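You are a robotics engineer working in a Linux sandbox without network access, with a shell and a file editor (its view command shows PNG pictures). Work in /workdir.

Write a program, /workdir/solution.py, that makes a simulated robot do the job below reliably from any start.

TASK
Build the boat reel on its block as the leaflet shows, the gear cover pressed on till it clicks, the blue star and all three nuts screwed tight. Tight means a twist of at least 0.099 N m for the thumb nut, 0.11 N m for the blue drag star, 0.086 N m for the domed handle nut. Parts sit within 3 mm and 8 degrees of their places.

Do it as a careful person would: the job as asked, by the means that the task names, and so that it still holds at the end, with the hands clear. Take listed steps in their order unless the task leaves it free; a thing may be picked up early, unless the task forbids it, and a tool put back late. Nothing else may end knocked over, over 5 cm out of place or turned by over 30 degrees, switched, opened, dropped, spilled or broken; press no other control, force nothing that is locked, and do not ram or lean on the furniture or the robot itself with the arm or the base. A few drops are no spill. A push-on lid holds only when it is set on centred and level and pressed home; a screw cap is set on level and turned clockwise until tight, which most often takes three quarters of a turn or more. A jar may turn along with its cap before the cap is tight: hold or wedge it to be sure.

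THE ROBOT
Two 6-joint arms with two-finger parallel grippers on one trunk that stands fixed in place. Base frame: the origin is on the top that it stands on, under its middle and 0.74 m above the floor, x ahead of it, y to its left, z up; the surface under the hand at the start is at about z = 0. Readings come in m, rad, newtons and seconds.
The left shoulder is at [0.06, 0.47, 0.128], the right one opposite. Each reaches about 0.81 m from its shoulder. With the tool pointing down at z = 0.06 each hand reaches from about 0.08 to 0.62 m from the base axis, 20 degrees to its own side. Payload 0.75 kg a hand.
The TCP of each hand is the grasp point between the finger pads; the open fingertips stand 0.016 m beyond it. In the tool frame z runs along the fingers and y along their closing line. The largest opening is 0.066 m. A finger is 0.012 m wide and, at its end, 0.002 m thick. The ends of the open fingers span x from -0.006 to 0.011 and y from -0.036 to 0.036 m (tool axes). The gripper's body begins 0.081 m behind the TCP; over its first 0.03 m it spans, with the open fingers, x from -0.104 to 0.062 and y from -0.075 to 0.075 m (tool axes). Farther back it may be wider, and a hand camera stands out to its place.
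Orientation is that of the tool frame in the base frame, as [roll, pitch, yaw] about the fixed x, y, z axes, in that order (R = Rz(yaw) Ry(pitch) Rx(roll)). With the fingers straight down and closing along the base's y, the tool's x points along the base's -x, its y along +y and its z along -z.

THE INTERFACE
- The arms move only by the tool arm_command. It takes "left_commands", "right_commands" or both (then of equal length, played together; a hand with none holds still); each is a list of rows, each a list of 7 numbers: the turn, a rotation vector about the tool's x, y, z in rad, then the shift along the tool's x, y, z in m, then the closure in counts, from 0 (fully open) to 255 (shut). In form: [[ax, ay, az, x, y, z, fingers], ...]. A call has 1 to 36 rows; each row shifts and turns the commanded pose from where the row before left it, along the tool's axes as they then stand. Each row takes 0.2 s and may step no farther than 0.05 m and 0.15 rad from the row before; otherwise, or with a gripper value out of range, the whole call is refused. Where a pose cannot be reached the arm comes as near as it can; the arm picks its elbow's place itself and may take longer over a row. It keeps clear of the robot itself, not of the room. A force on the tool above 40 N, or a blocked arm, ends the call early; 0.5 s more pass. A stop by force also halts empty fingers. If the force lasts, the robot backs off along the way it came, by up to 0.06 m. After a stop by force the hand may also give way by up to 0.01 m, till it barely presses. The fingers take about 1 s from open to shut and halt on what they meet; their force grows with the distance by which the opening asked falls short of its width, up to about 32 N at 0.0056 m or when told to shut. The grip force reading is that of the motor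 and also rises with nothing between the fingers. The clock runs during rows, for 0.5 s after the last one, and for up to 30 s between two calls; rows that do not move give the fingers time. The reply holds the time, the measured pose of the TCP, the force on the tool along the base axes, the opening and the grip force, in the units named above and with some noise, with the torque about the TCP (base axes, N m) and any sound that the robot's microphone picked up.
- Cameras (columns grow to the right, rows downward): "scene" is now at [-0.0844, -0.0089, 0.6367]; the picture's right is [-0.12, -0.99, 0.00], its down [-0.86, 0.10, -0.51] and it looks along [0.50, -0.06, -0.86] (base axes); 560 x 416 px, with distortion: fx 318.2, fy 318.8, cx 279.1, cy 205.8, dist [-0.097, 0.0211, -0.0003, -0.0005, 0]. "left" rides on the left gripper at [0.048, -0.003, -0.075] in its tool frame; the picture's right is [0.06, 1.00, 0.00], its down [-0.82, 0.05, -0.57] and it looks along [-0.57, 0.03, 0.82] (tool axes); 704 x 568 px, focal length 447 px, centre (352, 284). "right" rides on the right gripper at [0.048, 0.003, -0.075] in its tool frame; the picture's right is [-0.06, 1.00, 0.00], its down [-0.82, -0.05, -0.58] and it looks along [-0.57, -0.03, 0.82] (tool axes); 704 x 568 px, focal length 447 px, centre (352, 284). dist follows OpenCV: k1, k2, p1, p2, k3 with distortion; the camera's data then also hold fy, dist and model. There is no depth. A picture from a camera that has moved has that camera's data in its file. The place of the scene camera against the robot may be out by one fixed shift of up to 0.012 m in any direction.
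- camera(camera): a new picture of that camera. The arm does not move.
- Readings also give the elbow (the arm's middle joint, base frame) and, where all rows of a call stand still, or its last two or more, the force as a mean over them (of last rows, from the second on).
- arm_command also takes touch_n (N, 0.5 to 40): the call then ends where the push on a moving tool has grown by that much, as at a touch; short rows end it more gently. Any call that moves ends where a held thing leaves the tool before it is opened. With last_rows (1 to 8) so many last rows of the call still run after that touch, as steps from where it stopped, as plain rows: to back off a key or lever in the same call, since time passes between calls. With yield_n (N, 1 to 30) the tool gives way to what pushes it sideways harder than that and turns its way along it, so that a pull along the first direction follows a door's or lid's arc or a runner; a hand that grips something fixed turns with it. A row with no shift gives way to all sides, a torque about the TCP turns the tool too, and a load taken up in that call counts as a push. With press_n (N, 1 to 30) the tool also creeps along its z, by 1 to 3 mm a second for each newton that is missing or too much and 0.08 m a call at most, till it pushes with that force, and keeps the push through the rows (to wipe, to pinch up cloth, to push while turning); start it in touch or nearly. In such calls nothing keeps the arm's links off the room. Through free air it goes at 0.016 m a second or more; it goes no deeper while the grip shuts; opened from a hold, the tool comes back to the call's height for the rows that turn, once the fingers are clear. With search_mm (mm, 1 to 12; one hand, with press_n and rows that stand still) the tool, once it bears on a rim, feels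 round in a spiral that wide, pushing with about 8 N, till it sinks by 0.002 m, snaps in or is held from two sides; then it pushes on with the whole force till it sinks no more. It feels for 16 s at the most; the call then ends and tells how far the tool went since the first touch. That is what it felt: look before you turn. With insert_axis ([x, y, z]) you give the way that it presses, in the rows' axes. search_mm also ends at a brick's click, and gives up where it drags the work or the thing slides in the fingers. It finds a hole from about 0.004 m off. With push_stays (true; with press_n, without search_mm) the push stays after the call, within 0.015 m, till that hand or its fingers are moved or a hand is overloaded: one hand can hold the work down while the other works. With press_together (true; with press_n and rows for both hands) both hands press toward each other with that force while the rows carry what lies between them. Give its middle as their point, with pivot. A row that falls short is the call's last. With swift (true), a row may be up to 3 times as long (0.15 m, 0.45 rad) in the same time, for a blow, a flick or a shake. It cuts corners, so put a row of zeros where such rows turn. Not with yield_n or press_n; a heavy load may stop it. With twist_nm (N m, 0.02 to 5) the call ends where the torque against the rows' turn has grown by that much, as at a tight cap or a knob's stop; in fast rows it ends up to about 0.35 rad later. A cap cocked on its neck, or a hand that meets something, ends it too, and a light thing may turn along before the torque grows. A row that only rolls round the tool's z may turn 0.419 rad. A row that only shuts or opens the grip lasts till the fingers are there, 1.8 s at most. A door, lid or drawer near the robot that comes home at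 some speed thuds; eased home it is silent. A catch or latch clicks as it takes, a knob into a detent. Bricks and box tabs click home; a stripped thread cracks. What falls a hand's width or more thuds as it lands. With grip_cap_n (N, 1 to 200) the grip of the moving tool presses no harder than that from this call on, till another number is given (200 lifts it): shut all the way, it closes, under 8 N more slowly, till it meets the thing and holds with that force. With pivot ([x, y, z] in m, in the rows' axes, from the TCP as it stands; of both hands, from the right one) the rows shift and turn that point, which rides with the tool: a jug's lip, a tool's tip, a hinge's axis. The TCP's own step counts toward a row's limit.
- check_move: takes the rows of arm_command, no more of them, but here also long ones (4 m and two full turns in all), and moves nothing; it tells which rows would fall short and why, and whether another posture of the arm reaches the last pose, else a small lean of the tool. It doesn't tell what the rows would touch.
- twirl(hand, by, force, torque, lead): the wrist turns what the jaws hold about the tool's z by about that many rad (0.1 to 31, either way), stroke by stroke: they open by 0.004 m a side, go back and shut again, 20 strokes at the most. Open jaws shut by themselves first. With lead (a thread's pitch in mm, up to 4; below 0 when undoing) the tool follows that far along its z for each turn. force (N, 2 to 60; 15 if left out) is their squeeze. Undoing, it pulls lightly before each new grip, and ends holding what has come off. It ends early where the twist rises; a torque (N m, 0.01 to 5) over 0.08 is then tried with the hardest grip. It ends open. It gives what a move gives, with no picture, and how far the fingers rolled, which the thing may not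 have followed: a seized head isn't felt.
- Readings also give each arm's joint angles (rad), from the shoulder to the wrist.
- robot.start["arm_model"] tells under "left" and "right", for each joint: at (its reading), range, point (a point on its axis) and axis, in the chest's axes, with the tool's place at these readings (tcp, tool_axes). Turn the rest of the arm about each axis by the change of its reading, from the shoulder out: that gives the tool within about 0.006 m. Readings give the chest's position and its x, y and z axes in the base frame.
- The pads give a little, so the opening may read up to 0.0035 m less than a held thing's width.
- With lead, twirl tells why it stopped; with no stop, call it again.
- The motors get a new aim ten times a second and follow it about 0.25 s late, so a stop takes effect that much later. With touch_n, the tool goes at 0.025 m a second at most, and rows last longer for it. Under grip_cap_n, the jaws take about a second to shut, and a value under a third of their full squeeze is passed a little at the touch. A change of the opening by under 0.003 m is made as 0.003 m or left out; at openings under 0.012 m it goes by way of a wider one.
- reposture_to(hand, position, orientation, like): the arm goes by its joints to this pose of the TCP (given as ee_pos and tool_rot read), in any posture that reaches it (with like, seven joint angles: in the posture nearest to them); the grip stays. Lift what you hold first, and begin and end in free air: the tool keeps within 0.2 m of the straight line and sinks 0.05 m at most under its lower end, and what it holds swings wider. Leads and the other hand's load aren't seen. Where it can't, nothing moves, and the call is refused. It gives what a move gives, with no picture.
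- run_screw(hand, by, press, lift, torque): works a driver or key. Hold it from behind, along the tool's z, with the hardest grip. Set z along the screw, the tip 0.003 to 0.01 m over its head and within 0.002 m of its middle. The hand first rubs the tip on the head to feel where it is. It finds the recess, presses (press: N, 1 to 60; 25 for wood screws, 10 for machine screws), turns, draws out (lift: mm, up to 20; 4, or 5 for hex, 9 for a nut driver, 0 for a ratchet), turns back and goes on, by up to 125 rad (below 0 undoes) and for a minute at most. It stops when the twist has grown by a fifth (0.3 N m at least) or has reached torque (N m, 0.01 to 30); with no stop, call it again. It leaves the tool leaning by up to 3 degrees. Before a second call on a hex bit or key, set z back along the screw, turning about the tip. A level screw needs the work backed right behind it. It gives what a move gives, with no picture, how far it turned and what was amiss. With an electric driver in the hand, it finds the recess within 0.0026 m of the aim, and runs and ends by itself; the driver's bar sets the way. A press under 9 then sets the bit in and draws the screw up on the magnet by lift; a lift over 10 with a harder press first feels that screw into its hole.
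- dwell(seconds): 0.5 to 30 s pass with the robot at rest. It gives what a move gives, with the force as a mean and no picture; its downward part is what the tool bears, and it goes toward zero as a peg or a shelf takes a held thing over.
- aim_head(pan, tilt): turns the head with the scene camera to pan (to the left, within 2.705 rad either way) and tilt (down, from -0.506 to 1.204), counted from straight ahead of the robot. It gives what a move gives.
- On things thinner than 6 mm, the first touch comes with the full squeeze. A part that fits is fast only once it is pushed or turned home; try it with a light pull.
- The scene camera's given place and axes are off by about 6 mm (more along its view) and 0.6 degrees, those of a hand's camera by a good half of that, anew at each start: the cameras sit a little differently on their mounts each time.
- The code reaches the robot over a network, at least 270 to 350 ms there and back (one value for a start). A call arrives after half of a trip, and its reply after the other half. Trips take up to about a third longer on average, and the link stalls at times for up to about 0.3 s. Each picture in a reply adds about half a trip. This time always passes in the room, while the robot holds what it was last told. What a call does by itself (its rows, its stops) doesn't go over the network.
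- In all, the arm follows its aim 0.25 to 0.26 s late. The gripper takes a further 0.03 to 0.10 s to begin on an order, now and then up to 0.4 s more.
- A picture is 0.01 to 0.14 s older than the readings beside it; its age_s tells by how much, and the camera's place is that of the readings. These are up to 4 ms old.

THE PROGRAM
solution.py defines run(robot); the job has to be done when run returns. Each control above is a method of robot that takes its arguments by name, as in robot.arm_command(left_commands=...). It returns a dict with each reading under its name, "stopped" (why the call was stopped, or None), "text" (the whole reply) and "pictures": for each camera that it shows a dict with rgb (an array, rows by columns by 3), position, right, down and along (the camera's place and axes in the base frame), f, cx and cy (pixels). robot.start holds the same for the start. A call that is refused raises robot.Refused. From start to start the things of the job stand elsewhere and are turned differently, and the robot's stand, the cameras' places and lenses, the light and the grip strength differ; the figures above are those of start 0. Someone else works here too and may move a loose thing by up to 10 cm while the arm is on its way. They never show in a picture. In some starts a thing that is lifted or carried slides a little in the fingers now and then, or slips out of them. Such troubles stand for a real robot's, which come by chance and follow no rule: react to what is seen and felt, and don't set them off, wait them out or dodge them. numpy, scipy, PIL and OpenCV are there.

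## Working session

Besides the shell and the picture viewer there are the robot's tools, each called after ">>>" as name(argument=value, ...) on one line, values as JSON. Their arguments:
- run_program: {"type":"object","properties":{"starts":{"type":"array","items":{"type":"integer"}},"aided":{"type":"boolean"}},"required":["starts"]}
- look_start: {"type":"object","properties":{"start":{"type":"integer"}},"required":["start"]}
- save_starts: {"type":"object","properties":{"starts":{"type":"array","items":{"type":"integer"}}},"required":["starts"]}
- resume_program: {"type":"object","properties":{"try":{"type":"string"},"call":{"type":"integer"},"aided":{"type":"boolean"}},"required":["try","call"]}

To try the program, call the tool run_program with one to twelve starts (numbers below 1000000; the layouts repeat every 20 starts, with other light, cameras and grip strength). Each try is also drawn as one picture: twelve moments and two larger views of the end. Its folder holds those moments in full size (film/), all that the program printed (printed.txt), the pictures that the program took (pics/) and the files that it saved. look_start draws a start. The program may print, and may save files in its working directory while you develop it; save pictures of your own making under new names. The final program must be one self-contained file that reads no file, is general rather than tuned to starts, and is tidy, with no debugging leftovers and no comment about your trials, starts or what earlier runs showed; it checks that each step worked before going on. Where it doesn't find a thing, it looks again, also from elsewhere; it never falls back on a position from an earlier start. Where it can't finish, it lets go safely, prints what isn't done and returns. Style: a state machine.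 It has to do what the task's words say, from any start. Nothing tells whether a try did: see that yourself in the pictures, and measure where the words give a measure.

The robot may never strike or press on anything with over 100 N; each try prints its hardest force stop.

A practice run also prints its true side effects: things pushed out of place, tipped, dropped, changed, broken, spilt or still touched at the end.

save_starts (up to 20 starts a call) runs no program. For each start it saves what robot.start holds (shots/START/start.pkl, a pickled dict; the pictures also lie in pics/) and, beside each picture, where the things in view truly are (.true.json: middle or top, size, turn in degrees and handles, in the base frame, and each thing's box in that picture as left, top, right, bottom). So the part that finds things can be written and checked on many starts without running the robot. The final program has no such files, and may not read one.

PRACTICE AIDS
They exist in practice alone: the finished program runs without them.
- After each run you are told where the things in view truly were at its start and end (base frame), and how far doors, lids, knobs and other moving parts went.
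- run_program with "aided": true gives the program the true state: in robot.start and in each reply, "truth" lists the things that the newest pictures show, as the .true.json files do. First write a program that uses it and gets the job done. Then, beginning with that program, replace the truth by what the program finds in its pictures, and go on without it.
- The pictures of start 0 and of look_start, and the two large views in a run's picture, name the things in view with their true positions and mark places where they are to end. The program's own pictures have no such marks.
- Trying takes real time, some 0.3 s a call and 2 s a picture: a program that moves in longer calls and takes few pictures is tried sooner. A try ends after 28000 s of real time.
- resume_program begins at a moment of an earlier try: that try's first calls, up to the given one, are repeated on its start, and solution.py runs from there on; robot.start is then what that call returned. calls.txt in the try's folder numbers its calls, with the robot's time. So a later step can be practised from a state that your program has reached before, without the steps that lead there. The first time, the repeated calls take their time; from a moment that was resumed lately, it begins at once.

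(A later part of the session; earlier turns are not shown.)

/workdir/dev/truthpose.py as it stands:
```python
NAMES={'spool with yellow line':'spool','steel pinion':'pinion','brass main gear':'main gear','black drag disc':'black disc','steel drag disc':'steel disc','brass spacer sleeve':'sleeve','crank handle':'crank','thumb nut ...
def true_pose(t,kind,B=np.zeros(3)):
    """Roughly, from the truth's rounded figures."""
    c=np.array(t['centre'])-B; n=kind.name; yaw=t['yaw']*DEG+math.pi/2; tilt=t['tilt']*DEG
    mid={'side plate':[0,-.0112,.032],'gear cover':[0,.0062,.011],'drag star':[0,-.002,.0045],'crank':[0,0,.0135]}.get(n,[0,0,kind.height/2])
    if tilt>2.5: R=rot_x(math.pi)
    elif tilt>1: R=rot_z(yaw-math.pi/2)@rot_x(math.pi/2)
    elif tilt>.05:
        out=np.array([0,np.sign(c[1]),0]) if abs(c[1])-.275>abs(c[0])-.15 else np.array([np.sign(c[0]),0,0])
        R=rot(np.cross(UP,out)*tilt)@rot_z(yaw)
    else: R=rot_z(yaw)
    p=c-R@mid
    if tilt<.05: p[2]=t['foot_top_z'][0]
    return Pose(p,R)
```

```bash
cd /workdir && cat > tools/ends.py <<'E'
"""Montage of the last hand pictures of each try of a batch."""
import sys,glob,cv2,numpy as np
run=sys.argv[1]; back=int(sys.argv[2]) if len(sys.argv)>2 else 1
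tiles=[]
for d in sorted(glob.glob(f'runs/{run}_start*'),key=lambda d:int(d.split('start')[1])):
    ps=sorted(glob.glob(d+'/pics/*.png'),key=lambda p:int(p.split('/')[-1].split('_')[0]))
    im=cv2.imread(ps[-back]); im=cv2.resize(im[60:560,100:600],(400,400),interpolation=cv2.INTER_AREA)
    cv2.putText(im,d.split('start')[1],(5,25),0,0.9,(0,255,255),2); tiles.append(im)
while len(tiles)%4: tiles.append(tiles[0]*0)
cv2.imwrite('pics/m.png',np.vstack([np.hstack(tiles[i:i+4]) for i in range(0,len(tiles),4)]))
E
python tools/ends.py 038
```

```text
(no output)
```

View /workdir/pics/m.png

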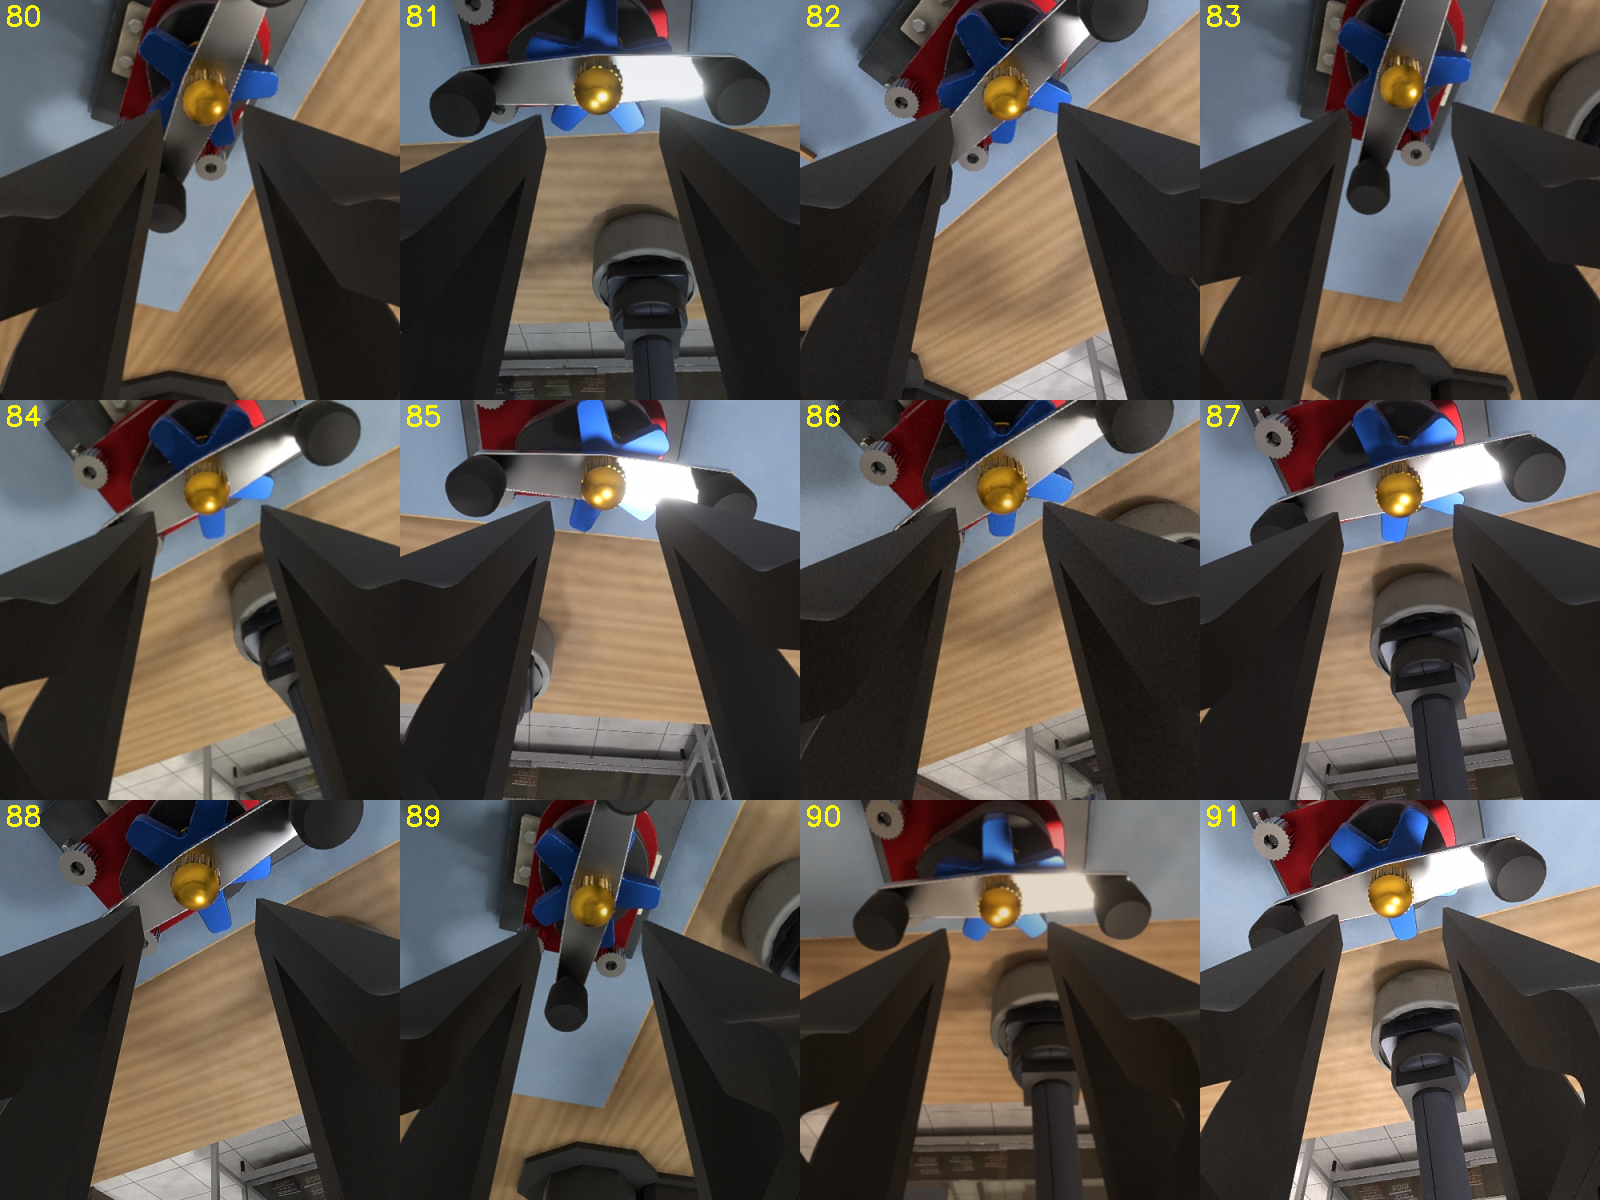

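```bash
cd /workdir && grep -n -B8 -A6 -E "^PICK: the move with the gear cover" runs/037_start71/log.txt | cut -c1-330; cat tools/strokes.py; sed -n 1,200p dev/x3.py
```

```text
321-CHECK steel disc right t=1218 call 530 cpu 69 real 1612
322-    look 132 leave_seated r: arm [ 0.1  0.  -0. ] free steel_disc [-0.1  0.2  0.4  0.   0.1 -0. ] sup 0.72/43 frame 0.84/86 ABSENT ['main gear 0.37/13', 'black disc 0.29/18']
323-  leave_seated : t=1223 gap 44.1 Mz 0.02 Fz -5 part [-0.1 -0.2  0.4] tilt 0.1 yaw -0.1 tip [ 2.9  0.6 55.1] lean 2 roll -2.67 
324-CHOOSE gear cover t=1223 call 533 cpu 70 real 1619
325-PICK gear cover right t=1223 call 533 cpu 70 real 1619 cost 3.4 from [ -80. -341.   -0.] tilt 1
326-    look 133 reach r: arm [ 0.   0.  -0.1] free gear_cover [-0.2  0.4  0.3 -0.3  0.6 -0.1] sup 0.97/115 frame 0.00/0 
327-    look 134 reach r: arm [ 0.1  0.3 -0. ] free gear_cover [-0.   0.   0.1 -0.1  0.1  0.1] sup 0.95/117 frame 0.00/0 
328-  pick : t=1238 gap 61.0 Mz 0.01 Fz 4 part [ -80.2 -340.9    0. ] tilt 0.1 yaw -95.7 tip [ -78.  -342.6   16.3] lean 10 roll 0.48 out of reach right hand out of reach, approached as far as the arm can: row 2 (row 2: the arm would meet the robot's body; short by 0.004 m and 0.0 rad)
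329:PICK: the move with the gear cover was cut short
330-RECOVER gear cover right t=1238 call 540 cpu 70 real 1634 | out of reach
331-SEARCH gear cover t=1241 call 541 cpu 70 real 1636
332-    look 135 peek r: arm [ 0.2 -0.3 -0.1]  frame 0.00/0 
333-    look 136 peek r: arm [-0.2 -0.5 -0.2]  frame 0.00/0 
334-  note t=1249 look 136: expect gear cover@[ -73. -342.   10.] t0 w0.88 e44.4 | 
335-  missing []
import sys,glob,re
for d in sorted(glob.glob(f'/workdir/runs/{sys.argv[1]}*')):
    out=None; roll=None
    for l in open(d+'/log.txt'):
        m=re.match(r'(\w+) (.*?) (left|right) t=',l)
        if m and m[1]=='SCREW': out=[d.split('start')[1],m[2][:5],m[3][0]]; tot=0
        elif out and m: print(*out); out=None
        r=re.search(r'roll (-?[\d.]+)',l)
        if out and l.startswith('  _stroke'):
            tw=float(l.split()[1][:-1]); a=float(r[1])-roll; tot+=a; z=re.search(r'part \[ *\S+ +\S+ +(\S+) *\]',l)[1]
            if 'stopped' in l or a<1: out.append('%s%d:%.0f°%s'%('[%.1ft z%s] '%(tot/6.283,z) if not any('[' in o for o in out) or a>1 else '',tw,a*57.3,'!' if 'torque' in l else 'X' if 'stopped' in l else ''))
        if out and l.startswith('  close'):
            mz=float(re.search(r'Mz (\S+)',l)[1])
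            if abs(mz)>.12: out.append('(Mz %.2f)'%mz)
        if r: roll=float(r[1])
exec(open('/workdir/dev/truthpose.py').read())
import time
def true_things(cell):
    T=cell.robot.camera(camera='scene').get('truth')
    if T is None: return []
    T=T['things'] if isinstance(T,dict) else T
    if not hasattr(cell,'B'):
        D=[t for t in T if t['name']=='steel drag disc']
        if not D: return []
        cell.B=np.array(D[0]['centre'])*[1,1,0]-[.085,0,0]
    return [dict(t,centre=np.array(t['centre'])-cell.B) for t in T]
NSHOT=[0]; JOB=[None]
def now(cell): return max(a.reply['t'] for a in cell.arms)
def kn(p): return p.kind.name if hasattr(p,'kind') else 'leaflet'
_look=Cell.look
def look(cell,arm):
    h=JOB[0].hand if JOB[0] else None; focus=h.part if h and h.part in cell.parts else None; before=arm.pose; pb=focus.place.value if focus else None
    v=_look(cell,arm); bs=cell.bodies(); NSHOT[0]+=1; v.n=NSHOT[0]; tag=sys._getframe(2 if sys._getframe(1).f_code.co_name=='look' else 1).f_code.co_name
    im=draw(v,[Edges(v,b,bs,3) for b in ([cell.frame,focus] if focus else bs)],scale=1); label(im,f'{NSHOT[0]} {tag}'); Image.fromarray(im).save(f'L{NSHOT[0]:03d}.jpg',quality=85)
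    print(f'    look {NSHOT[0]} {tag} {arm.side[0]}: arm',(arm.pose.minus(before)[:3]*1e3).round(1),('%s %s %s sup %.2f/%d'%('held' if focus.carrier is arm else 'free',kn(focus).replace(' ','_'),(focus.place.value.minus(pb)*([1e3]*3+[1/DEG]*3)).round(1),*v.support[focus]) if focus in v.support else ''),'frame %.2f/%d'%v.support[cell.frame],'ABSENT '+str(['%s %.2f/%d'%(kn(p),*v.support[p]) for p in v.absent]) if v.absent else '')
    return v
Cell.look=look
def show(s): return '%s@%s t%.0f w%.2f e%.1f'%(s.kind.name,(s.middle*1e3).round(),s.pose.tilt/DEG,s.worth,s.evidence)
_note=Search.note
def snote(self,found,views):
    top=sorted(found,key=lambda s:-s.evidence); top=top[:1]+[s for s in top if s.differs(top[0])][:1]
    print('  note t=%.0f look %d:'%(now(self.cell),NSHOT[0]),sys._getframe(1).f_code.co_name,*[show(s)+' |' for s in top],(self.examined[-1][0]*1e3).round() if not top and self.examined else ''); _note(self,found,views)
Search.note=snote
def compare(cell):
    for t in true_things(cell):
        if t['name'] in NAMES:
            P=[p for p in cell.parts if p.kind.name==NAMES[t['name']]]
            if not P: print('  CMP MISSING',t['name'],t['centre']*1e3,t['tilt']); continue
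            p=min(P,key=lambda p:np.linalg.norm(p.pose(p.kind.middle)-t['centre'])); d=(p.pose(p.kind.middle)-t['centre'])*1e3
            if np.linalg.norm(d)>3.5 or (abs(p.pose.tilt-t['tilt'])>.1 and not p.kind.two_ended): print('  CMP OFF',t['name'],t['centre']*1e3,d.round(1),round(p.pose.tilt/DEG),round(t['tilt']/DEG))
_ti=Arm.take_in
def take_in(a,reply,*v):
    if v: a.last={k:x for k,x in reply.items() if k!='pictures'}
    _ti(a,reply,*v)
Arm.take_in=take_in
_ff=Cell.find_frame
def find_frame(c,view,arm):
    b=c.frame.pose; _ff(c,view,arm); print('    FIND_FRAME %.2f/%d'%view.support[c.frame],(c.frame.pose.minus(b)*([1e3]*3+[1/DEG]*3)).round(1))
Cell.find_frame=find_frame
def hnote(h,tag):
    arm=h.arm; r=getattr(arm,'last',arm.reply); s=arm.side; rel=h.offset
    print(f'  {tag}: t={r["t"]:.0f} gap %.1f'%(arm.gap*1e3),'Mz %.2f'%r[s+'_moment'][2],'Fz %.0f'%r[s+'_ft_force'][2],'part %s tilt %.1f yaw %.1f'%((rel.p*1e3).round(1),rel.tilt/DEG,rel.yaw/DEG),'tip',(h.place.inv()(arm.pose(TIP*UP))*1e3).round(1),'lean %.0f roll %.2f'%(math.acos(-arm.pose.R[2,2])/DEG,arm.roll),(arm.stopped or '')[:70],*[l for l in r['text'].split('\n') if 'heard' in l or 'out of reach' in l])
def noted(name):
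    f=getattr(Handling,name)
    def g(h,*a,**k):
        try: return f(h,*a,**k)
        finally: hnote(h,name+' '+' '.join('%.1f'%(x*1e3 if abs(x)<1 else x) for x in a if isinstance(x,(int,float))))
    setattr(Handling,name,g)
for _n in ('close','pick','carry','centre','lower','ease_down','press','_stroke','refind','leave_seated','set_down','put_back'): noted(_n)
def stated(name):
    f=getattr(Job,name)
    def g(j):
        JOB[0]=j; h=j.hand
        if name in('search','choose') and j.cell and getattr(j.robot,'n',0):
            j.saved_n=j.robot.n+getattr(j,'n0',0); j.saved_state=name; j.saved_shot=NSHOT[0]; j.plan=None; g0=j.cell.ground; j.cell.ground=None; vs=j.views
            pickle.dump(j,open(f'ck{j.saved_n}.pkl','wb')); j.cell.ground=g0
        print(f'{name.upper()} {h.kind.name+" "+h.arm.side if h and name!="choose" else j.todo[0].kind if j.todo else ""} t={now(j.cell) if j.cell else 0:.0f} call {getattr(j.robot,"n",0)+getattr(j,"n0",0)} cpu {time.process_time():.0f} real {time.time()-T0:.0f}'+(f' cost {j.plan.cost:.1f} from {(h.part.pose.p*1e3).round()} tilt {h.part.pose.tilt/DEG:.0f}' if name=='pick' else '')+(' | '+str(h.arm.stopped) if name=='recover' and h else ''))
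        r=f(j)
        if name=='search': print('  missing',[k.name for k in j.cell.missing]); compare(j.cell)
        return r
    setattr(Job,name,g)
for _n in State:
    if _n is not State.END: stated(_n.name.lower())
T0=time.time()
def resume(robot,path,fix=None):
    j=pickle.load(open(glob.glob('/workdir/runs/'+path+'.pkl')[0],'rb')); j.robot=j.cell.robot=robot; j.n0=j.saved_n; NSHOT[0]=j.saved_shot; j.cell.map_ground()
    for a in j.cell.arms: a.robot=robot; a.stopped=None
    j.hints=[h if len(h)==3 else (h[0],j.cell.board,h[1]) for h in j.hints]
    K=make_kinds()
    for k in j.cell.kinds.values(): k.__dict__.update({a:b for a,b in K[k.name].__dict__.items()})
    for p in j.cell.parts: p.shape=p.kind.shape
    j.todo=list(SEATS[len(SEATS)-len(j.todo):]); j.set_up=lambda:State[j.saved_state.upper()]
    Job.__getstate__=lambda s:{k:v for k,v in s.__dict__.items() if k!='set_up'}
    if fix: fix(j)
    j.run()
```

>>> run_program(starts=[92,93,94,95,96,97,98,99,111,117,105,106])

```text
start 92: the program ran to its end; ended at 2110 s after 903 calls; force stops 0; side effects: none; picture: runs/039_start92/film.png
truly, at the start (base frame, m): spool with yellow line middle [0.124, 0.303, 0.02], turned 165.0 degrees; side plate middle [0.24, 0.178, 0.053], turned -90.0 degrees; steel pinion middle [0.266, 0.012, 0.021], turned 18.0 degrees; brass main gear middle [0.33, 0.17, 0.019], turned -90.0 degrees; black drag disc middle [0.325, 0.085, 0.023], turned -90.0 degrees; steel drag disc middle [0.325, 0.0, 0.023], turned -90.0 degrees; brass spacer sleeve middle [0.366, -0.224, 0.022], turned -129.0 degrees; crank handle middle [0.32, -0.15, 0.034], turned -90.0 degrees; thumb nut middle [0.246, 0.286, 0.007], turned 0.0 degrees; thumb nut middle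 [0.335, 0.218, 0.022], turned -2.0 degrees; black gear cover middle [0.257, -0.287, 0.021], turned 90.0 degrees; blue drag star middle [0.14, -0.196, 0.026], turned -90.0 degrees; domed handle nut middle [0.162, -0.292, 0.007], turned -4.0 degrees; boat reel frame middle [0.18, -0.008, 0.061], turned -90.0 degrees; boat reel board middle [0.24, 0.0, 0.013], turned -90.0 degrees; boat reel leaflet middle [0.521, -0.061, 0.133], turned -87.0 degrees
truly, at the end (base frame, m): spool with yellow line middle [0.18, 0.001, 0.063], turned -89.0 degrees; side plate middle [0.181, -0.012, 0.117], turned -90.0 degrees; steel pinion middle [0.18, 0.001, 0.099], turned 66.0 degrees; brass main gear middle [0.181, -0.024, 0.097], turned -122.0 degrees; black drag disc middle [0.181, -0.024, 0.103], turned 105.0 degrees; crank handle middle [0.181, -0.024, 0.151], turned 88.0 degrees; thumb nut middle [0.158, 0.024, 0.1], turned 91.0 degrees; thumb nut middle [0.202, 0.024, 0.1], turned -129.0 degrees; black gear cover middle [0.181, -0.018, 0.104], turned -90.0 degrees; blue drag star middle [0.181, -0.026, 0.131], turned -102.0 degrees; domed handle nut middle [0.181, -0.025, 0.148], turned -95.0 degrees
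PICK: the thumb nut is not where it was
The reel is built.

start 93: the program ran to its end; ended at 2032 s after 895 calls; force stops 0; side effects: none; picture: runs/039_start93/film.png
truly, at the start (base frame, m): spool with yellow line middle [0.119, 0.318, 0.02], turned -23.0 degrees; side plate middle [0.24, 0.178, 0.053], turned -90.0 degrees; steel pinion middle [0.279, 0.072, 0.021], turned 127.0 degrees; brass main gear middle [0.33, 0.17, 0.019], turned -90.0 degrees; black drag disc middle [0.325, 0.085, 0.023], turned -90.0 degrees; steel drag disc middle [0.325, 0.0, 0.023], turned -90.0 degrees; brass spacer sleeve middle [0.397, -0.097, 0.008], turned 11.0 degrees; crank handle middle [0.32, -0.15, 0.034], turned -90.0 degrees; thumb nut middle [0.137, 0.157, 0.022], turned 97.0 degrees; thumb nut middle [0.377, 0.12, 0.022], turned -165.0 degrees; black gear cover middle [0.217, -0.332, 0.011], turned 65.0 degrees; blue drag star middle [0.14, -0.196, 0.026], turned -90.0 degrees; domed handle nut middle [0.153, -0.342, 0.007], turned 0.0 degrees; boat reel leaflet middle [0.529, -0.017, 0.133], turned -91.0 degrees; boat reel board middle [0.24, 0.0, 0.013], turned -90.0 degrees; boat reel frame middle [0.18, -0.008, 0.061], turned -90.0 degrees
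truly, at the end (base frame, m): spool with yellow line middle [0.18, 0.001, 0.063], turned 81.0 degrees; side plate middle [0.18, -0.012, 0.117], turned -90.0 degrees; steel pinion middle [0.18, 0.0, 0.099], turned -139.0 degrees; brass main gear middle [0.18, -0.026, 0.097], turned -169.0 degrees; black drag disc middle [0.179, -0.026, 0.103], turned -180.0 degrees; crank handle middle [0.179, -0.025, 0.151], turned 89.0 degrees; thumb nut middle [0.158, 0.023, 0.1], turned 99.0 degrees; thumb nut middle [0.202, 0.023, 0.1], turned 153.0 degrees; black gear cover middle [0.18, -0.019, 0.104], turned -90.0 degrees; blue drag star middle [0.179, -0.027, 0.131], turned -102.0 degrees; domed handle nut middle [0.18, -0.025, 0.148], turned 154.0 degrees
The reel is built.

start 94: the program ran to its end; ended at 2149 s after 968 calls; force stops 0; side effects: none; picture: runs/039_start94/film.png
truly, at the start (base frame, m): spool with yellow line middle [0.259, 0.352, 0.026], turned 162.0 degrees; side plate middle [0.24, 0.228, 0.053], turned -90.0 degrees; steel pinion middle [0.308, 0.093, 0.021], turned -72.0 degrees; brass main gear middle [0.33, 0.22, 0.019], turned -90.0 degrees; black drag disc middle [0.325, 0.135, 0.023], turned -90.0 degrees; steel drag disc middle [0.325, 0.05, 0.023], turned -90.0 degrees; brass spacer sleeve middle [0.162, 0.138, 0.022], turned -105.0 degrees; crank handle middle [0.32, -0.1, 0.034], turned -90.0 degrees; thumb nut middle [0.061, 0.295, 0.008], turned -4.0 degrees; thumb nut middle [0.383, 0.299, 0.022], turned -67.0 degrees; black gear cover middle [0.149, -0.27, 0.011], turned 58.0 degrees; blue drag star middle [0.14, -0.146, 0.026], turned -90.0 degrees; domed handle nut middle [0.303, -0.219, 0.021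], turned 135.0 degrees
truly, at the end (base frame, m): spool with yellow line middle [0.18, 0.051, 0.063], turned 166.0 degrees; side plate middle [0.18, 0.038, 0.117], turned -90.0 degrees; steel drag disc middle [0.181, 0.025, 0.107], turned 75.0 degrees; brass spacer sleeve middle [0.181, 0.025, 0.117], turned -65.0 degrees; crank handle middle [0.181, 0.025, 0.151], turned 90.0 degrees; thumb nut middle [0.158, 0.074, 0.1], turned -4.0 degrees; black gear cover middle [0.18, 0.032, 0.104], turned -89.0 degrees; blue drag star middle [0.179, 0.024, 0.131], turned -149.0 degrees; domed handle nut middle [0.181, 0.025, 0.148], turned 80.0 degrees
PICK: the pinion is not where it was
The reel is built.

start 95: the program ran to its end; ended at 1897 s after 843 calls; force stops 0; side effects: none; picture: runs/039_start95/film.png
truly, at the start (base frame, m): spool with yellow line middle [0.162, 0.246, 0.034], turned 59.0 degrees; side plate middle [0.24, 0.178, 0.053], turned -90.0 degrees; steel pinion middle [0.329, -0.075, 0.021], turned -158.0 degrees; brass main gear middle [0.33, 0.17, 0.019], turned -90.0 degrees; black drag disc middle [0.325, 0.085, 0.023], turned -90.0 degrees; steel drag disc middle [0.325, 0.0, 0.023], turned -90.0 degrees; brass spacer sleeve middle [0.253, -0.227, 0.022], turned 160.0 degrees; crank handle middle [0.32, -0.15, 0.034], turned -90.0 degrees; thumb nut middle [0.075, 0.198, 0.008], turned 16.0 degrees; thumb nut middle [0.098, 0.29, 0.008], turned 88.0 degrees; black gear cover middle [0.159, -0.319, 0.011], turned 133.0 degrees; blue drag star middle [0.14, -0.196, 0.026], turned -90.0 degrees; domed handle nut middle [0.362, -0.162, 0.021], turned -11.0 degrees; boat reel board middle [0.24, 0.0, 0.013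], turned -90.0 degrees; boat reel frame middle [0.18, -0.008, 0.061], turned -90.0 degrees; boat reel leaflet middle [0.523, -0.067, 0.133], turned -88.0 degrees
truly, at the end (base frame, m): spool with yellow line middle [0.18, 0.001, 0.063], turned -16.0 degrees; side plate middle [0.181, -0.012, 0.117], turned -90.0 degrees; steel pinion middle [0.18, 0.0, 0.099], turned -113.0 degrees; brass main gear middle [0.181, -0.025, 0.097], turned 148.0 degrees; black drag disc middle [0.181, -0.025, 0.103], turned 88.0 degrees; crank handle middle [0.181, -0.025, 0.151], turned -90.0 degrees; thumb nut middle [0.202, 0.023, 0.1], turned -117.0 degrees; thumb nut middle [0.158, 0.023, 0.1], turned 137.0 degrees; black gear cover middle [0.181, -0.019, 0.104], turned -89.0 degrees; blue drag star middle [0.179, -0.026, 0.131], turned -161.0 degrees; domed handle nut middle [0.181, -0.025, 0.148], turned 19.0 degrees
The reel is built.

start 96: the program ran to its end; ended at 2188 s after 933 calls; force stops 0; side effects: none; picture: runs/039_start96/film.png
truly, at the start (base frame, m): spool with yellow line middle [0.055, 0.227, 0.02], turned 65.0 degrees; side plate middle [0.24, 0.178, 0.053], turned -90.0 degrees; steel pinion middle [0.279, 0.097, 0.021], turned -105.0 degrees; brass main gear middle [0.33, 0.17, 0.019], turned -90.0 degrees; black drag disc middle [0.325, 0.085, 0.023], turned -90.0 degrees; steel drag disc middle [0.325, 0.0, 0.023], turned -90.0 degrees; brass spacer sleeve middle [0.383, -0.188, 0.022], turned -153.0 degrees; crank handle middle [0.32, -0.15, 0.034], turned -90.0 degrees; thumb nut middle [0.319, 0.242, 0.022], turned 117.0 degrees; thumb nut middle [0.299, 0.21, 0.022], turned 80.0 degrees; black gear cover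 middle [0.293, -0.289, 0.02], turned -170.0 degrees; blue drag star middle [0.14, -0.196, 0.026], turned -90.0 degrees; domed handle nut middle [0.266, -0.122, 0.021], turned -85.0 degrees; boat reel board middle [0.24, 0.0, 0.013], turned -90.0 degrees; boat reel leaflet middle [0.528, 0.034, 0.133], turned -90.0 degrees; boat reel frame middle [0.18, -0.008, 0.061], turned -90.0 degrees
truly, at the end (base frame, m): spool with yellow line middle [0.181, 0.0, 0.063], turned -146.0 degrees; side plate middle [0.181, -0.013, 0.117], turned -91.0 degrees; steel pinion middle [0.181, -0.001, 0.099], turned 50.0 degrees; brass main gear middle [0.181, -0.026, 0.097], turned -30.0 degrees; black drag disc middle [0.181, -0.026, 0.103], turned 164.0 degrees; crank handle middle [0.181, -0.026, 0.151], turned 89.0 degrees; thumb nut middle [0.159, 0.023, 0.1], turned -44.0 degrees; thumb nut middle [0.203, 0.022, 0.1], turned -5.0 degrees; black gear cover middle [0.181, -0.019, 0.104], turned -91.0 degrees; blue drag star middle [0.18, -0.026, 0.131], turned -178.0 degrees; domed handle nut middle [0.181, -0.026, 0.148], turned 155.0 degrees
The reel is built.

start 97: the program ran to its end; ended at 2091 s after 917 calls; force stops 0; side effects: none; picture: runs/039_start97/film.png
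truly, at the start (base frame, m): spool with yellow line middle [0.219, 0.265, 0.02], turned 118.0 degrees; side plate middle [0.29, 0.128, 0.053], turned -90.0 degrees; steel pinion middle [0.302, -0.044, 0.021], turned -164.0 degrees; brass main gear middle [0.38, 0.12, 0.019], turned -90.0 degrees; black drag disc middle [0.375, 0.035, 0.023], turned -90.0 degrees; steel drag disc middle [0.375, -0.05, 0.023], turned -90.0 degrees; brass spacer sleeve middle [0.422, -0.279, 0.022], turned 142.0 degrees; crank handle middle [0.37, -0.2, 0.034], turned -90.0 degrees; thumb nut middle [0.152, 0.009, 0.022], turned -33.0 degrees; thumb nut middle [0.158, 0.181, 0.022], turned -112.0 degrees; black gear cover middle [0.321, -0.364, 0.011], turned 92.0 degrees; blue drag star middle [0.19, -0.246, 0.026], turned -90.0 degrees; domed handle nut middle [0.331, -0.269, 0.021], turned 146.0 degrees; boat reel frame middle [0.23, -0.058, 0.061], turned -90.0 degrees; boat reel board middle [0.29, -0.05, 0.013], turned -90.0 degrees; boat reel leaflet middle [0.575, -0.028, 0.133], turned -91.0 degrees
truly, at the end (base frame, m): spool with yellow line middle [0.23, -0.049, 0.063], turned 133.0 degrees; side plate middle [0.23, -0.062, 0.117], turned -90.0 degrees; brass main gear middle [0.231, -0.075, 0.097], turned -45.0 degrees; black drag disc middle [0.23, -0.075, 0.103], turned -59.0 degrees; steel drag disc middle [0.23, -0.075, 0.107], turned 151.0 degrees; crank handle middle [0.23, -0.075, 0.151], turned 89.0 degrees; thumb nut middle [0.208, -0.027, 0.1], turned 98.0 degrees; thumb nut middle [0.252, -0.026, 0.1], turned -94.0 degrees; black gear cover middle [0.23, -0.069, 0.104], turned -90.0 degrees; blue drag star middle [0.229, -0.075, 0.131], turned 160.0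 degrees; domed handle nut middle [0.23, -0.075, 0.148], turned -152.0 degrees
FIT: the side plate does not go on to its pin
The reel is built.

start 98: the program ran to its end; ended at 2032 s after 869 calls; force stops 0; side effects: none; picture: runs/039_start98/film.png
truly, at the start (base frame, m): spool with yellow line middle [0.162, 0.272, 0.034], turned -154.0 degrees; side plate middle [0.24, 0.178, 0.053], turned -90.0 degrees; steel pinion middle [0.343, -0.069, 0.021], turned -68.0 degrees; brass main gear middle [0.33, 0.17, 0.019], turned -90.0 degrees; black drag disc middle [0.325, 0.085, 0.023], turned -90.0 degrees; steel drag disc middle [0.325, 0.0, 0.023], turned -90.0 degrees; brass spacer sleeve middle [0.321, -0.222, 0.022], turned -115.0 degrees; crank handle middle [0.32, -0.15, 0.034], turned -90.0 degrees; thumb nut middle [0.103, 0.077, 0.022], turned 120.0 degrees; thumb nut middle [0.138, 0.214, 0.022], turned 91.0 degrees; black gear cover middle [0.051, -0.175, 0.011], turned -35.0 degrees; blue drag star middle [0.14, -0.196, 0.026], turned -90.0 degrees; domed handle nut middle [0.4, -0.033, 0.007], turned -156.0 degrees; boat reel frame middle [0.18, -0.008, 0.061], turned -90.0 degrees; boat reel board middle [0.24, 0.0, 0.013], turned -90.0 degrees; boat reel leaflet middle [0.52, 0.0, 0.133], turned -90.0 degrees
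truly, at the end (base frame, m): spool with yellow line middle [0.18, 0.0, 0.063], turned -153.0 degrees; side plate middle [0.18, -0.012, 0.117], turned -89.0 degrees; steel pinion middle [0.18, 0.0, 0.099], turned -70.0 degrees; brass main gear middle [0.18, -0.025, 0.097], turned 165.0 degrees; black drag disc middle [0.179, -0.024, 0.103], turned -15.0 degrees; steel drag disc middle [0.18, -0.025, 0.107], turned -30.0 degrees; crank handle middle [0.18, -0.024, 0.151], turned -90.0 degrees; thumb nut middle [0.157, 0.023, 0.1], turned 17.0 degrees; thumb nut middle [0.201, 0.023, 0.1], turned -53.0 degrees; black gear cover middle [0.18, -0.018, 0.104], turned -88.0 degrees; blue drag star middle [0.179, -0.026, 0.131], turned -144.0 degrees; domed handle nut middle [0.18, -0.025, 0.148], turned -42.0 degrees
The reel is built.

start 99: the program ran to its end; ended at 2092 s after 938 calls; force stops 0; side effects: none; picture: runs/039_start99/film.png
truly, at the start (base frame, m): spool with yellow line middle [0.459, 0.234, 0.034], turned -145.0 degrees; side plate middle [0.34, 0.178, 0.053], turned -90.0 degrees; steel pinion middle [0.42, -0.06, 0.021], turned 94.0 degrees; brass main gear middle [0.43, 0.17, 0.019], turned -90.0 degrees; black drag disc middle [0.425, 0.085, 0.023], turned -90.0 degrees; steel drag disc middle [0.425, 0.0, 0.023], turned -90.0 degrees; brass spacer sleeve middle [0.194, -0.065, 0.022], turned 0.0 degrees; crank handle middle [0.42, -0.15, 0.034], turned -90.0 degrees; thumb nut middle [0.314, 0.304, 0.008], turned 125.0 degrees; thumb nut middle [0.18, 0.164, 0.007], turned -90.0 degrees; black gear cover middle [0.388, -0.302, 0.018], turned 98.0 degrees; blue drag star middle [0.24, -0.196, 0.026], turned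 -90.0 degrees; domed handle nut middle [0.284, -0.14, 0.021], turned -158.0 degrees; boat reel frame middle [0.28, -0.008, 0.061], turned -90.0 degrees; boat reel board middle [0.34, 0.0, 0.013], turned -90.0 degrees; boat reel leaflet middle [0.61, -0.005, 0.133], turned -90.0 degrees
truly, at the end (base frame, m): spool with yellow line middle [0.281, 0.0, 0.063], turned -93.0 degrees; side plate middle [0.282, -0.012, 0.117], turned -90.0 degrees; steel pinion middle [0.281, 0.0, 0.099], turned 140.0 degrees; brass main gear middle [0.282, -0.025, 0.097], turned -16.0 degrees; black drag disc middle [0.282, -0.025, 0.103], turned -61.0 degrees; steel drag disc middle [0.282, -0.025, 0.107], turned -105.0 degrees; brass spacer sleeve middle [0.282, -0.025, 0.117], turned -10.0 degrees; crank handle middle [0.282, -0.025, 0.151], turned 90.0 degrees; thumb nut middle [0.303, 0.023, 0.1], turned -51.0 degrees; thumb nut middle [0.259, 0.023, 0.1], turned -90.0 degrees; black gear cover middle [0.282, -0.018, 0.104], turned -90.0 degrees; blue drag star middle [0.281, -0.024, 0.131], turned 141.0 degrees; domed handle nut middle [0.282, -0.025, 0.148], turned -156.0 degrees
The reel is built.

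start 111: the program ran to its end; ended at 2030 s after 915 calls; force stops 0; side effects: none; picture: runs/039_start111/film.png
truly, at the start (base frame, m): spool with yellow line middle [0.133, 0.336, 0.02], turned 53.0 degrees; side plate middle [0.24, 0.178, 0.053], turned -90.0 degrees; steel pinion middle [0.271, -0.048, 0.021], turned -102.0 degrees; brass main gear middle [0.33, 0.17, 0.019], turned -90.0 degrees; black drag disc middle [0.325, 0.085, 0.023], turned -90.0 degrees; steel drag disc middle [0.325, 0.0, 0.023], turned -90.0 degrees; brass spacer sleeve middle [0.053, -0.142, 0.008], turned -76.0 degrees; crank handle middle [0.32, -0.15, 0.034], turned -90.0 degrees; thumb nut middle [0.171, 0.264, 0.022], turned -13.0 degrees; thumb nut middle [0.236, 0.264, 0.022], turned 97.0 degrees; black gear cover middle [0.167, -0.342, 0.011], turned 174.0 degrees; blue drag star middle [0.14, -0.196, 0.026], turned -90.0 degrees; domed handle nut middle [0.193, -0.111, 0.021], turned -99.0 degrees; boat reel frame middle [0.18, -0.008, 0.061], turned -90.0 degrees; boat reel board middle [0.24, 0.0, 0.013], turned -90.0 degrees; boat reel leaflet middle [0.527, 0.044, 0.133], turned -89.0 degrees
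truly, at the end (base frame, m): spool with yellow line middle [0.18, 0.0, 0.063], turned -112.0 degrees; side plate middle [0.18, -0.013, 0.117], turned -90.0 degrees; steel pinion middle [0.18, 0.0, 0.099], turned -111.0 degrees; brass main gear middle [0.18, -0.025, 0.097], turned -76.0 degrees; black drag disc middle [0.18, -0.026, 0.103], turned 14.0 degrees; crank handle middle [0.18, -0.026, 0.151], turned 89.0 degrees; thumb nut middle [0.158, 0.023, 0.1], turned 89.0 degrees; thumb nut middle [0.202, 0.023, 0.1], turned 25.0 degrees; black gear cover middle [0.18, -0.019, 0.104], turned -90.0 degrees; blue drag star middle [0.181, -0.024, 0.131], turned 58.0 degrees; domed handle nut middle [0.18, -0.026, 0.148], turned 97.0 degrees
PICK: the move with the spool was cut short
PICK: the move with the gear cover was cut short
PICK: the arm was stopped on its way
The reel is built.

start 117: the program ran to its end; ended at 1889 s after 837 calls; force stops 0; side effects: none; picture: runs/039_start117/film.png
truly, at the start (base frame, m): spool with yellow line middle [0.219, 0.265, 0.02], turned 118.0 degrees; side plate middle [0.29, 0.128, 0.053], turned -90.0 degrees; steel pinion middle [0.302, -0.044, 0.021], turned -164.0 degrees; brass main gear middle [0.38, 0.12, 0.019], turned -90.0 degrees; black drag disc middle [0.375, 0.035, 0.023], turned -90.0 degrees; steel drag disc middle [0.375, -0.05, 0.023], turned -90.0 degrees; brass spacer sleeve middle [0.422, -0.279, 0.022], turned 142.0 degrees; crank handle middle [0.37, -0.2, 0.034], turned -90.0 degrees; thumb nut middle [0.152, 0.009, 0.022], turned -33.0 degrees; thumb nut middle [0.158, 0.181, 0.022], turned -112.0 degrees; black gear cover middle [0.321, -0.365, 0.011], turned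 92.0 degrees; blue drag star middle [0.19, -0.246, 0.026], turned -90.0 degrees; domed handle nut middle [0.331, -0.269, 0.021], turned 146.0 degrees; boat reel frame middle [0.23, -0.058, 0.061], turned -90.0 degrees; boat reel board middle [0.29, -0.05, 0.013], turned -90.0 degrees; boat reel leaflet middle [0.574, -0.028, 0.133], turned -91.0 degrees
truly, at the end (base frame, m): spool with yellow line middle [0.231, -0.049, 0.063], turned 164.0 degrees; side plate middle [0.231, -0.061, 0.117], turned -90.0 degrees; brass main gear middle [0.231, -0.074, 0.097], turned -47.0 degrees; black drag disc middle [0.231, -0.074, 0.103], turned -45.0 degrees; steel drag disc middle [0.23, -0.074, 0.107], turned -45.0 degrees; crank handle middle [0.231, -0.074, 0.151], turned -90.0 degrees; thumb nut middle [0.209, -0.026, 0.1], turned 164.0 degrees; thumb nut middle [0.253, -0.027, 0.1], turned -49.0 degrees; black gear cover middle [0.231, -0.067, 0.104], turned -90.0 degrees; blue drag star middle [0.232, -0.075, 0.131], turned -42.0 degrees; domed handle nut middle [0.231, -0.074, 0.148], turned 27.0 degrees
The reel is built.

start 105: the program ran to its end; ended at 1839 s after 819 calls; force stops 0; side effects: none; picture: runs/039_start105/film.png
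truly, at the start (base frame, m): spool with yellow line middle [0.234, 0.262, 0.02], turned 136.0 degrees; side plate middle [0.29, 0.128, 0.053], turned -90.0 degrees; steel pinion middle [0.412, -0.086, 0.021], turned -72.0 degrees; brass main gear middle [0.38, 0.12, 0.019], turned -90.0 degrees; black drag disc middle [0.375, 0.035, 0.023], turned -90.0 degrees; steel drag disc middle [0.375, -0.05, 0.023], turned -90.0 degrees; brass spacer sleeve middle [0.272, -0.231, 0.022], turned -118.0 degrees; crank handle middle [0.37, -0.2, 0.034], turned -90.0 degrees; thumb nut middle [0.3, 0.215, 0.022], turned 178.0 degrees; thumb nut middle [0.426, 0.076, 0.022], turned -134.0 degrees; black gear cover middle [0.096, -0.22, 0.011], turned -29.0 degrees; blue drag star middle [0.19, -0.246, 0.026], turned -90.0 degrees; domed handle nut middle [0.428, -0.219, 0.021], turned 153.0 degrees; boat reel frame middle [0.23, -0.058, 0.061], turned -90.0 degrees; boat reel board middle [0.29, -0.05, 0.013], turned -90.0 degrees; boat reel leaflet middle [0.561, -0.103, 0.133], turned -91.0 degrees
truly, at the end (base frame, m): spool with yellow line middle [0.23, -0.048, 0.063], turned 75.0 degrees; side plate middle [0.23, -0.06, 0.117], turned -91.0 degrees; brass main gear middle [0.229, -0.074, 0.097], turned -150.0 degrees; black drag disc middle [0.229, -0.074, 0.103], turned -90.0 degrees; crank handle middle [0.229, -0.073, 0.151], turned 88.0 degrees; thumb nut middle [0.252, -0.025, 0.1], turned 63.0 degrees; thumb nut middle [0.208, -0.025, 0.1], turned 174.0 degrees; black gear cover middle [0.23, -0.067, 0.104], turned -91.0 degrees; blue drag star middle [0.228, -0.073, 0.131], turned -180.0 degrees; domed handle nut middle [0.229, -0.073, 0.148], turned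 98.0 degrees
The reel is built.

start 106: the program ran to its end; ended at 1308 s after 572 calls; force stops 0; side effects: none; picture: runs/039_start106/film.png
truly, at the start (base frame, m): spool with yellow line middle [0.145, 0.175, 0.034], turned -90.0 degrees; side plate middle [0.24, 0.228, 0.053], turned -90.0 degrees; steel pinion middle [0.285, 0.107, 0.021], turned 125.0 degrees; brass main gear middle [0.33, 0.22, 0.019], turned -90.0 degrees; black drag disc middle [0.325, 0.135, 0.023], turned -90.0 degrees; steel drag disc middle [0.325, 0.05, 0.023], turned -90.0 degrees; brass spacer sleeve middle [0.267, -0.246, 0.008], turned 61.0 degrees; crank handle middle [0.32, -0.1, 0.034], turned -90.0 degrees; thumb nut middle [0.276, 0.309, 0.022], turned 153.0 degrees; thumb nut middle [0.08, 0.319, 0.007], turned -88.0 degrees; black gear cover middle [0.061, -0.182, 0.018], turned 175.0 degrees; blue drag star middle [0.14, -0.146, 0.026], turned -90.0 degrees; domed handle nut middle [0.213, -0.237, 0.007], turned -130.0 degrees; boat reel frame middle [0.18, 0.042, 0.061], turned -90.0 degrees; boat reel board middle [0.24, 0.05, 0.013], turned -90.0 degrees; boat reel leaflet middle [0.51, -0.001, 0.133], turned -90.0 degrees
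truly, at the end (base frame, m): spool with yellow line middle [0.18, 0.051, 0.063], turned 165.0 degrees; side plate middle [0.18, 0.039, 0.117], turned -90.0 degrees; steel pinion middle [0.18, 0.051, 0.099], turned 156.0 degrees; brass main gear middle [0.18, 0.026, 0.097], turned -91.0 degrees; black drag disc middle [0.18, 0.026, 0.104], turned 15.0 degrees; steel drag disc middle [0.18, 0.026, 0.108], turned 75.0 degrees; brass spacer sleeve middle [0.267, -0.246, 0.008], turned 61.0 degrees; crank handle middle [0.32, -0.1, 0.034], turned -90.0 degrees; thumb nut middle [0.202, 0.074, 0.1], turned 144.0 degrees; thumb nut middle [0.158, 0.074, 0.1], turned -136.0 degrees; black gear cover middle [0.015, -0.091, 0.011], turned 166.0 degrees; blue drag star middle [0.14, -0.146, 0.026], turned -90.0 degrees; domed handle nut middle [0.213, -0.237, 0.007], turned -130.0 degrees
PICK: the gear cover is not where it was
CHOOSE: there is no way to take the gear cover
CHOOSE: there is no way to take the gear cover
CHOOSE: there is no way to take the gear cover
CHOOSE: there is no way to take the gear cover
CHOOSE: there is no way to take the gear cover
CHOOSE: there is no way to take the gear cover
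CHOOSE: there is no way to take the gear cover
CHOOSE: there is no way to take the gear cover
CHOOSE: there is no way to take the gear cover
Not done: gear cover, sleeve, drag star, crank, domed nut
```

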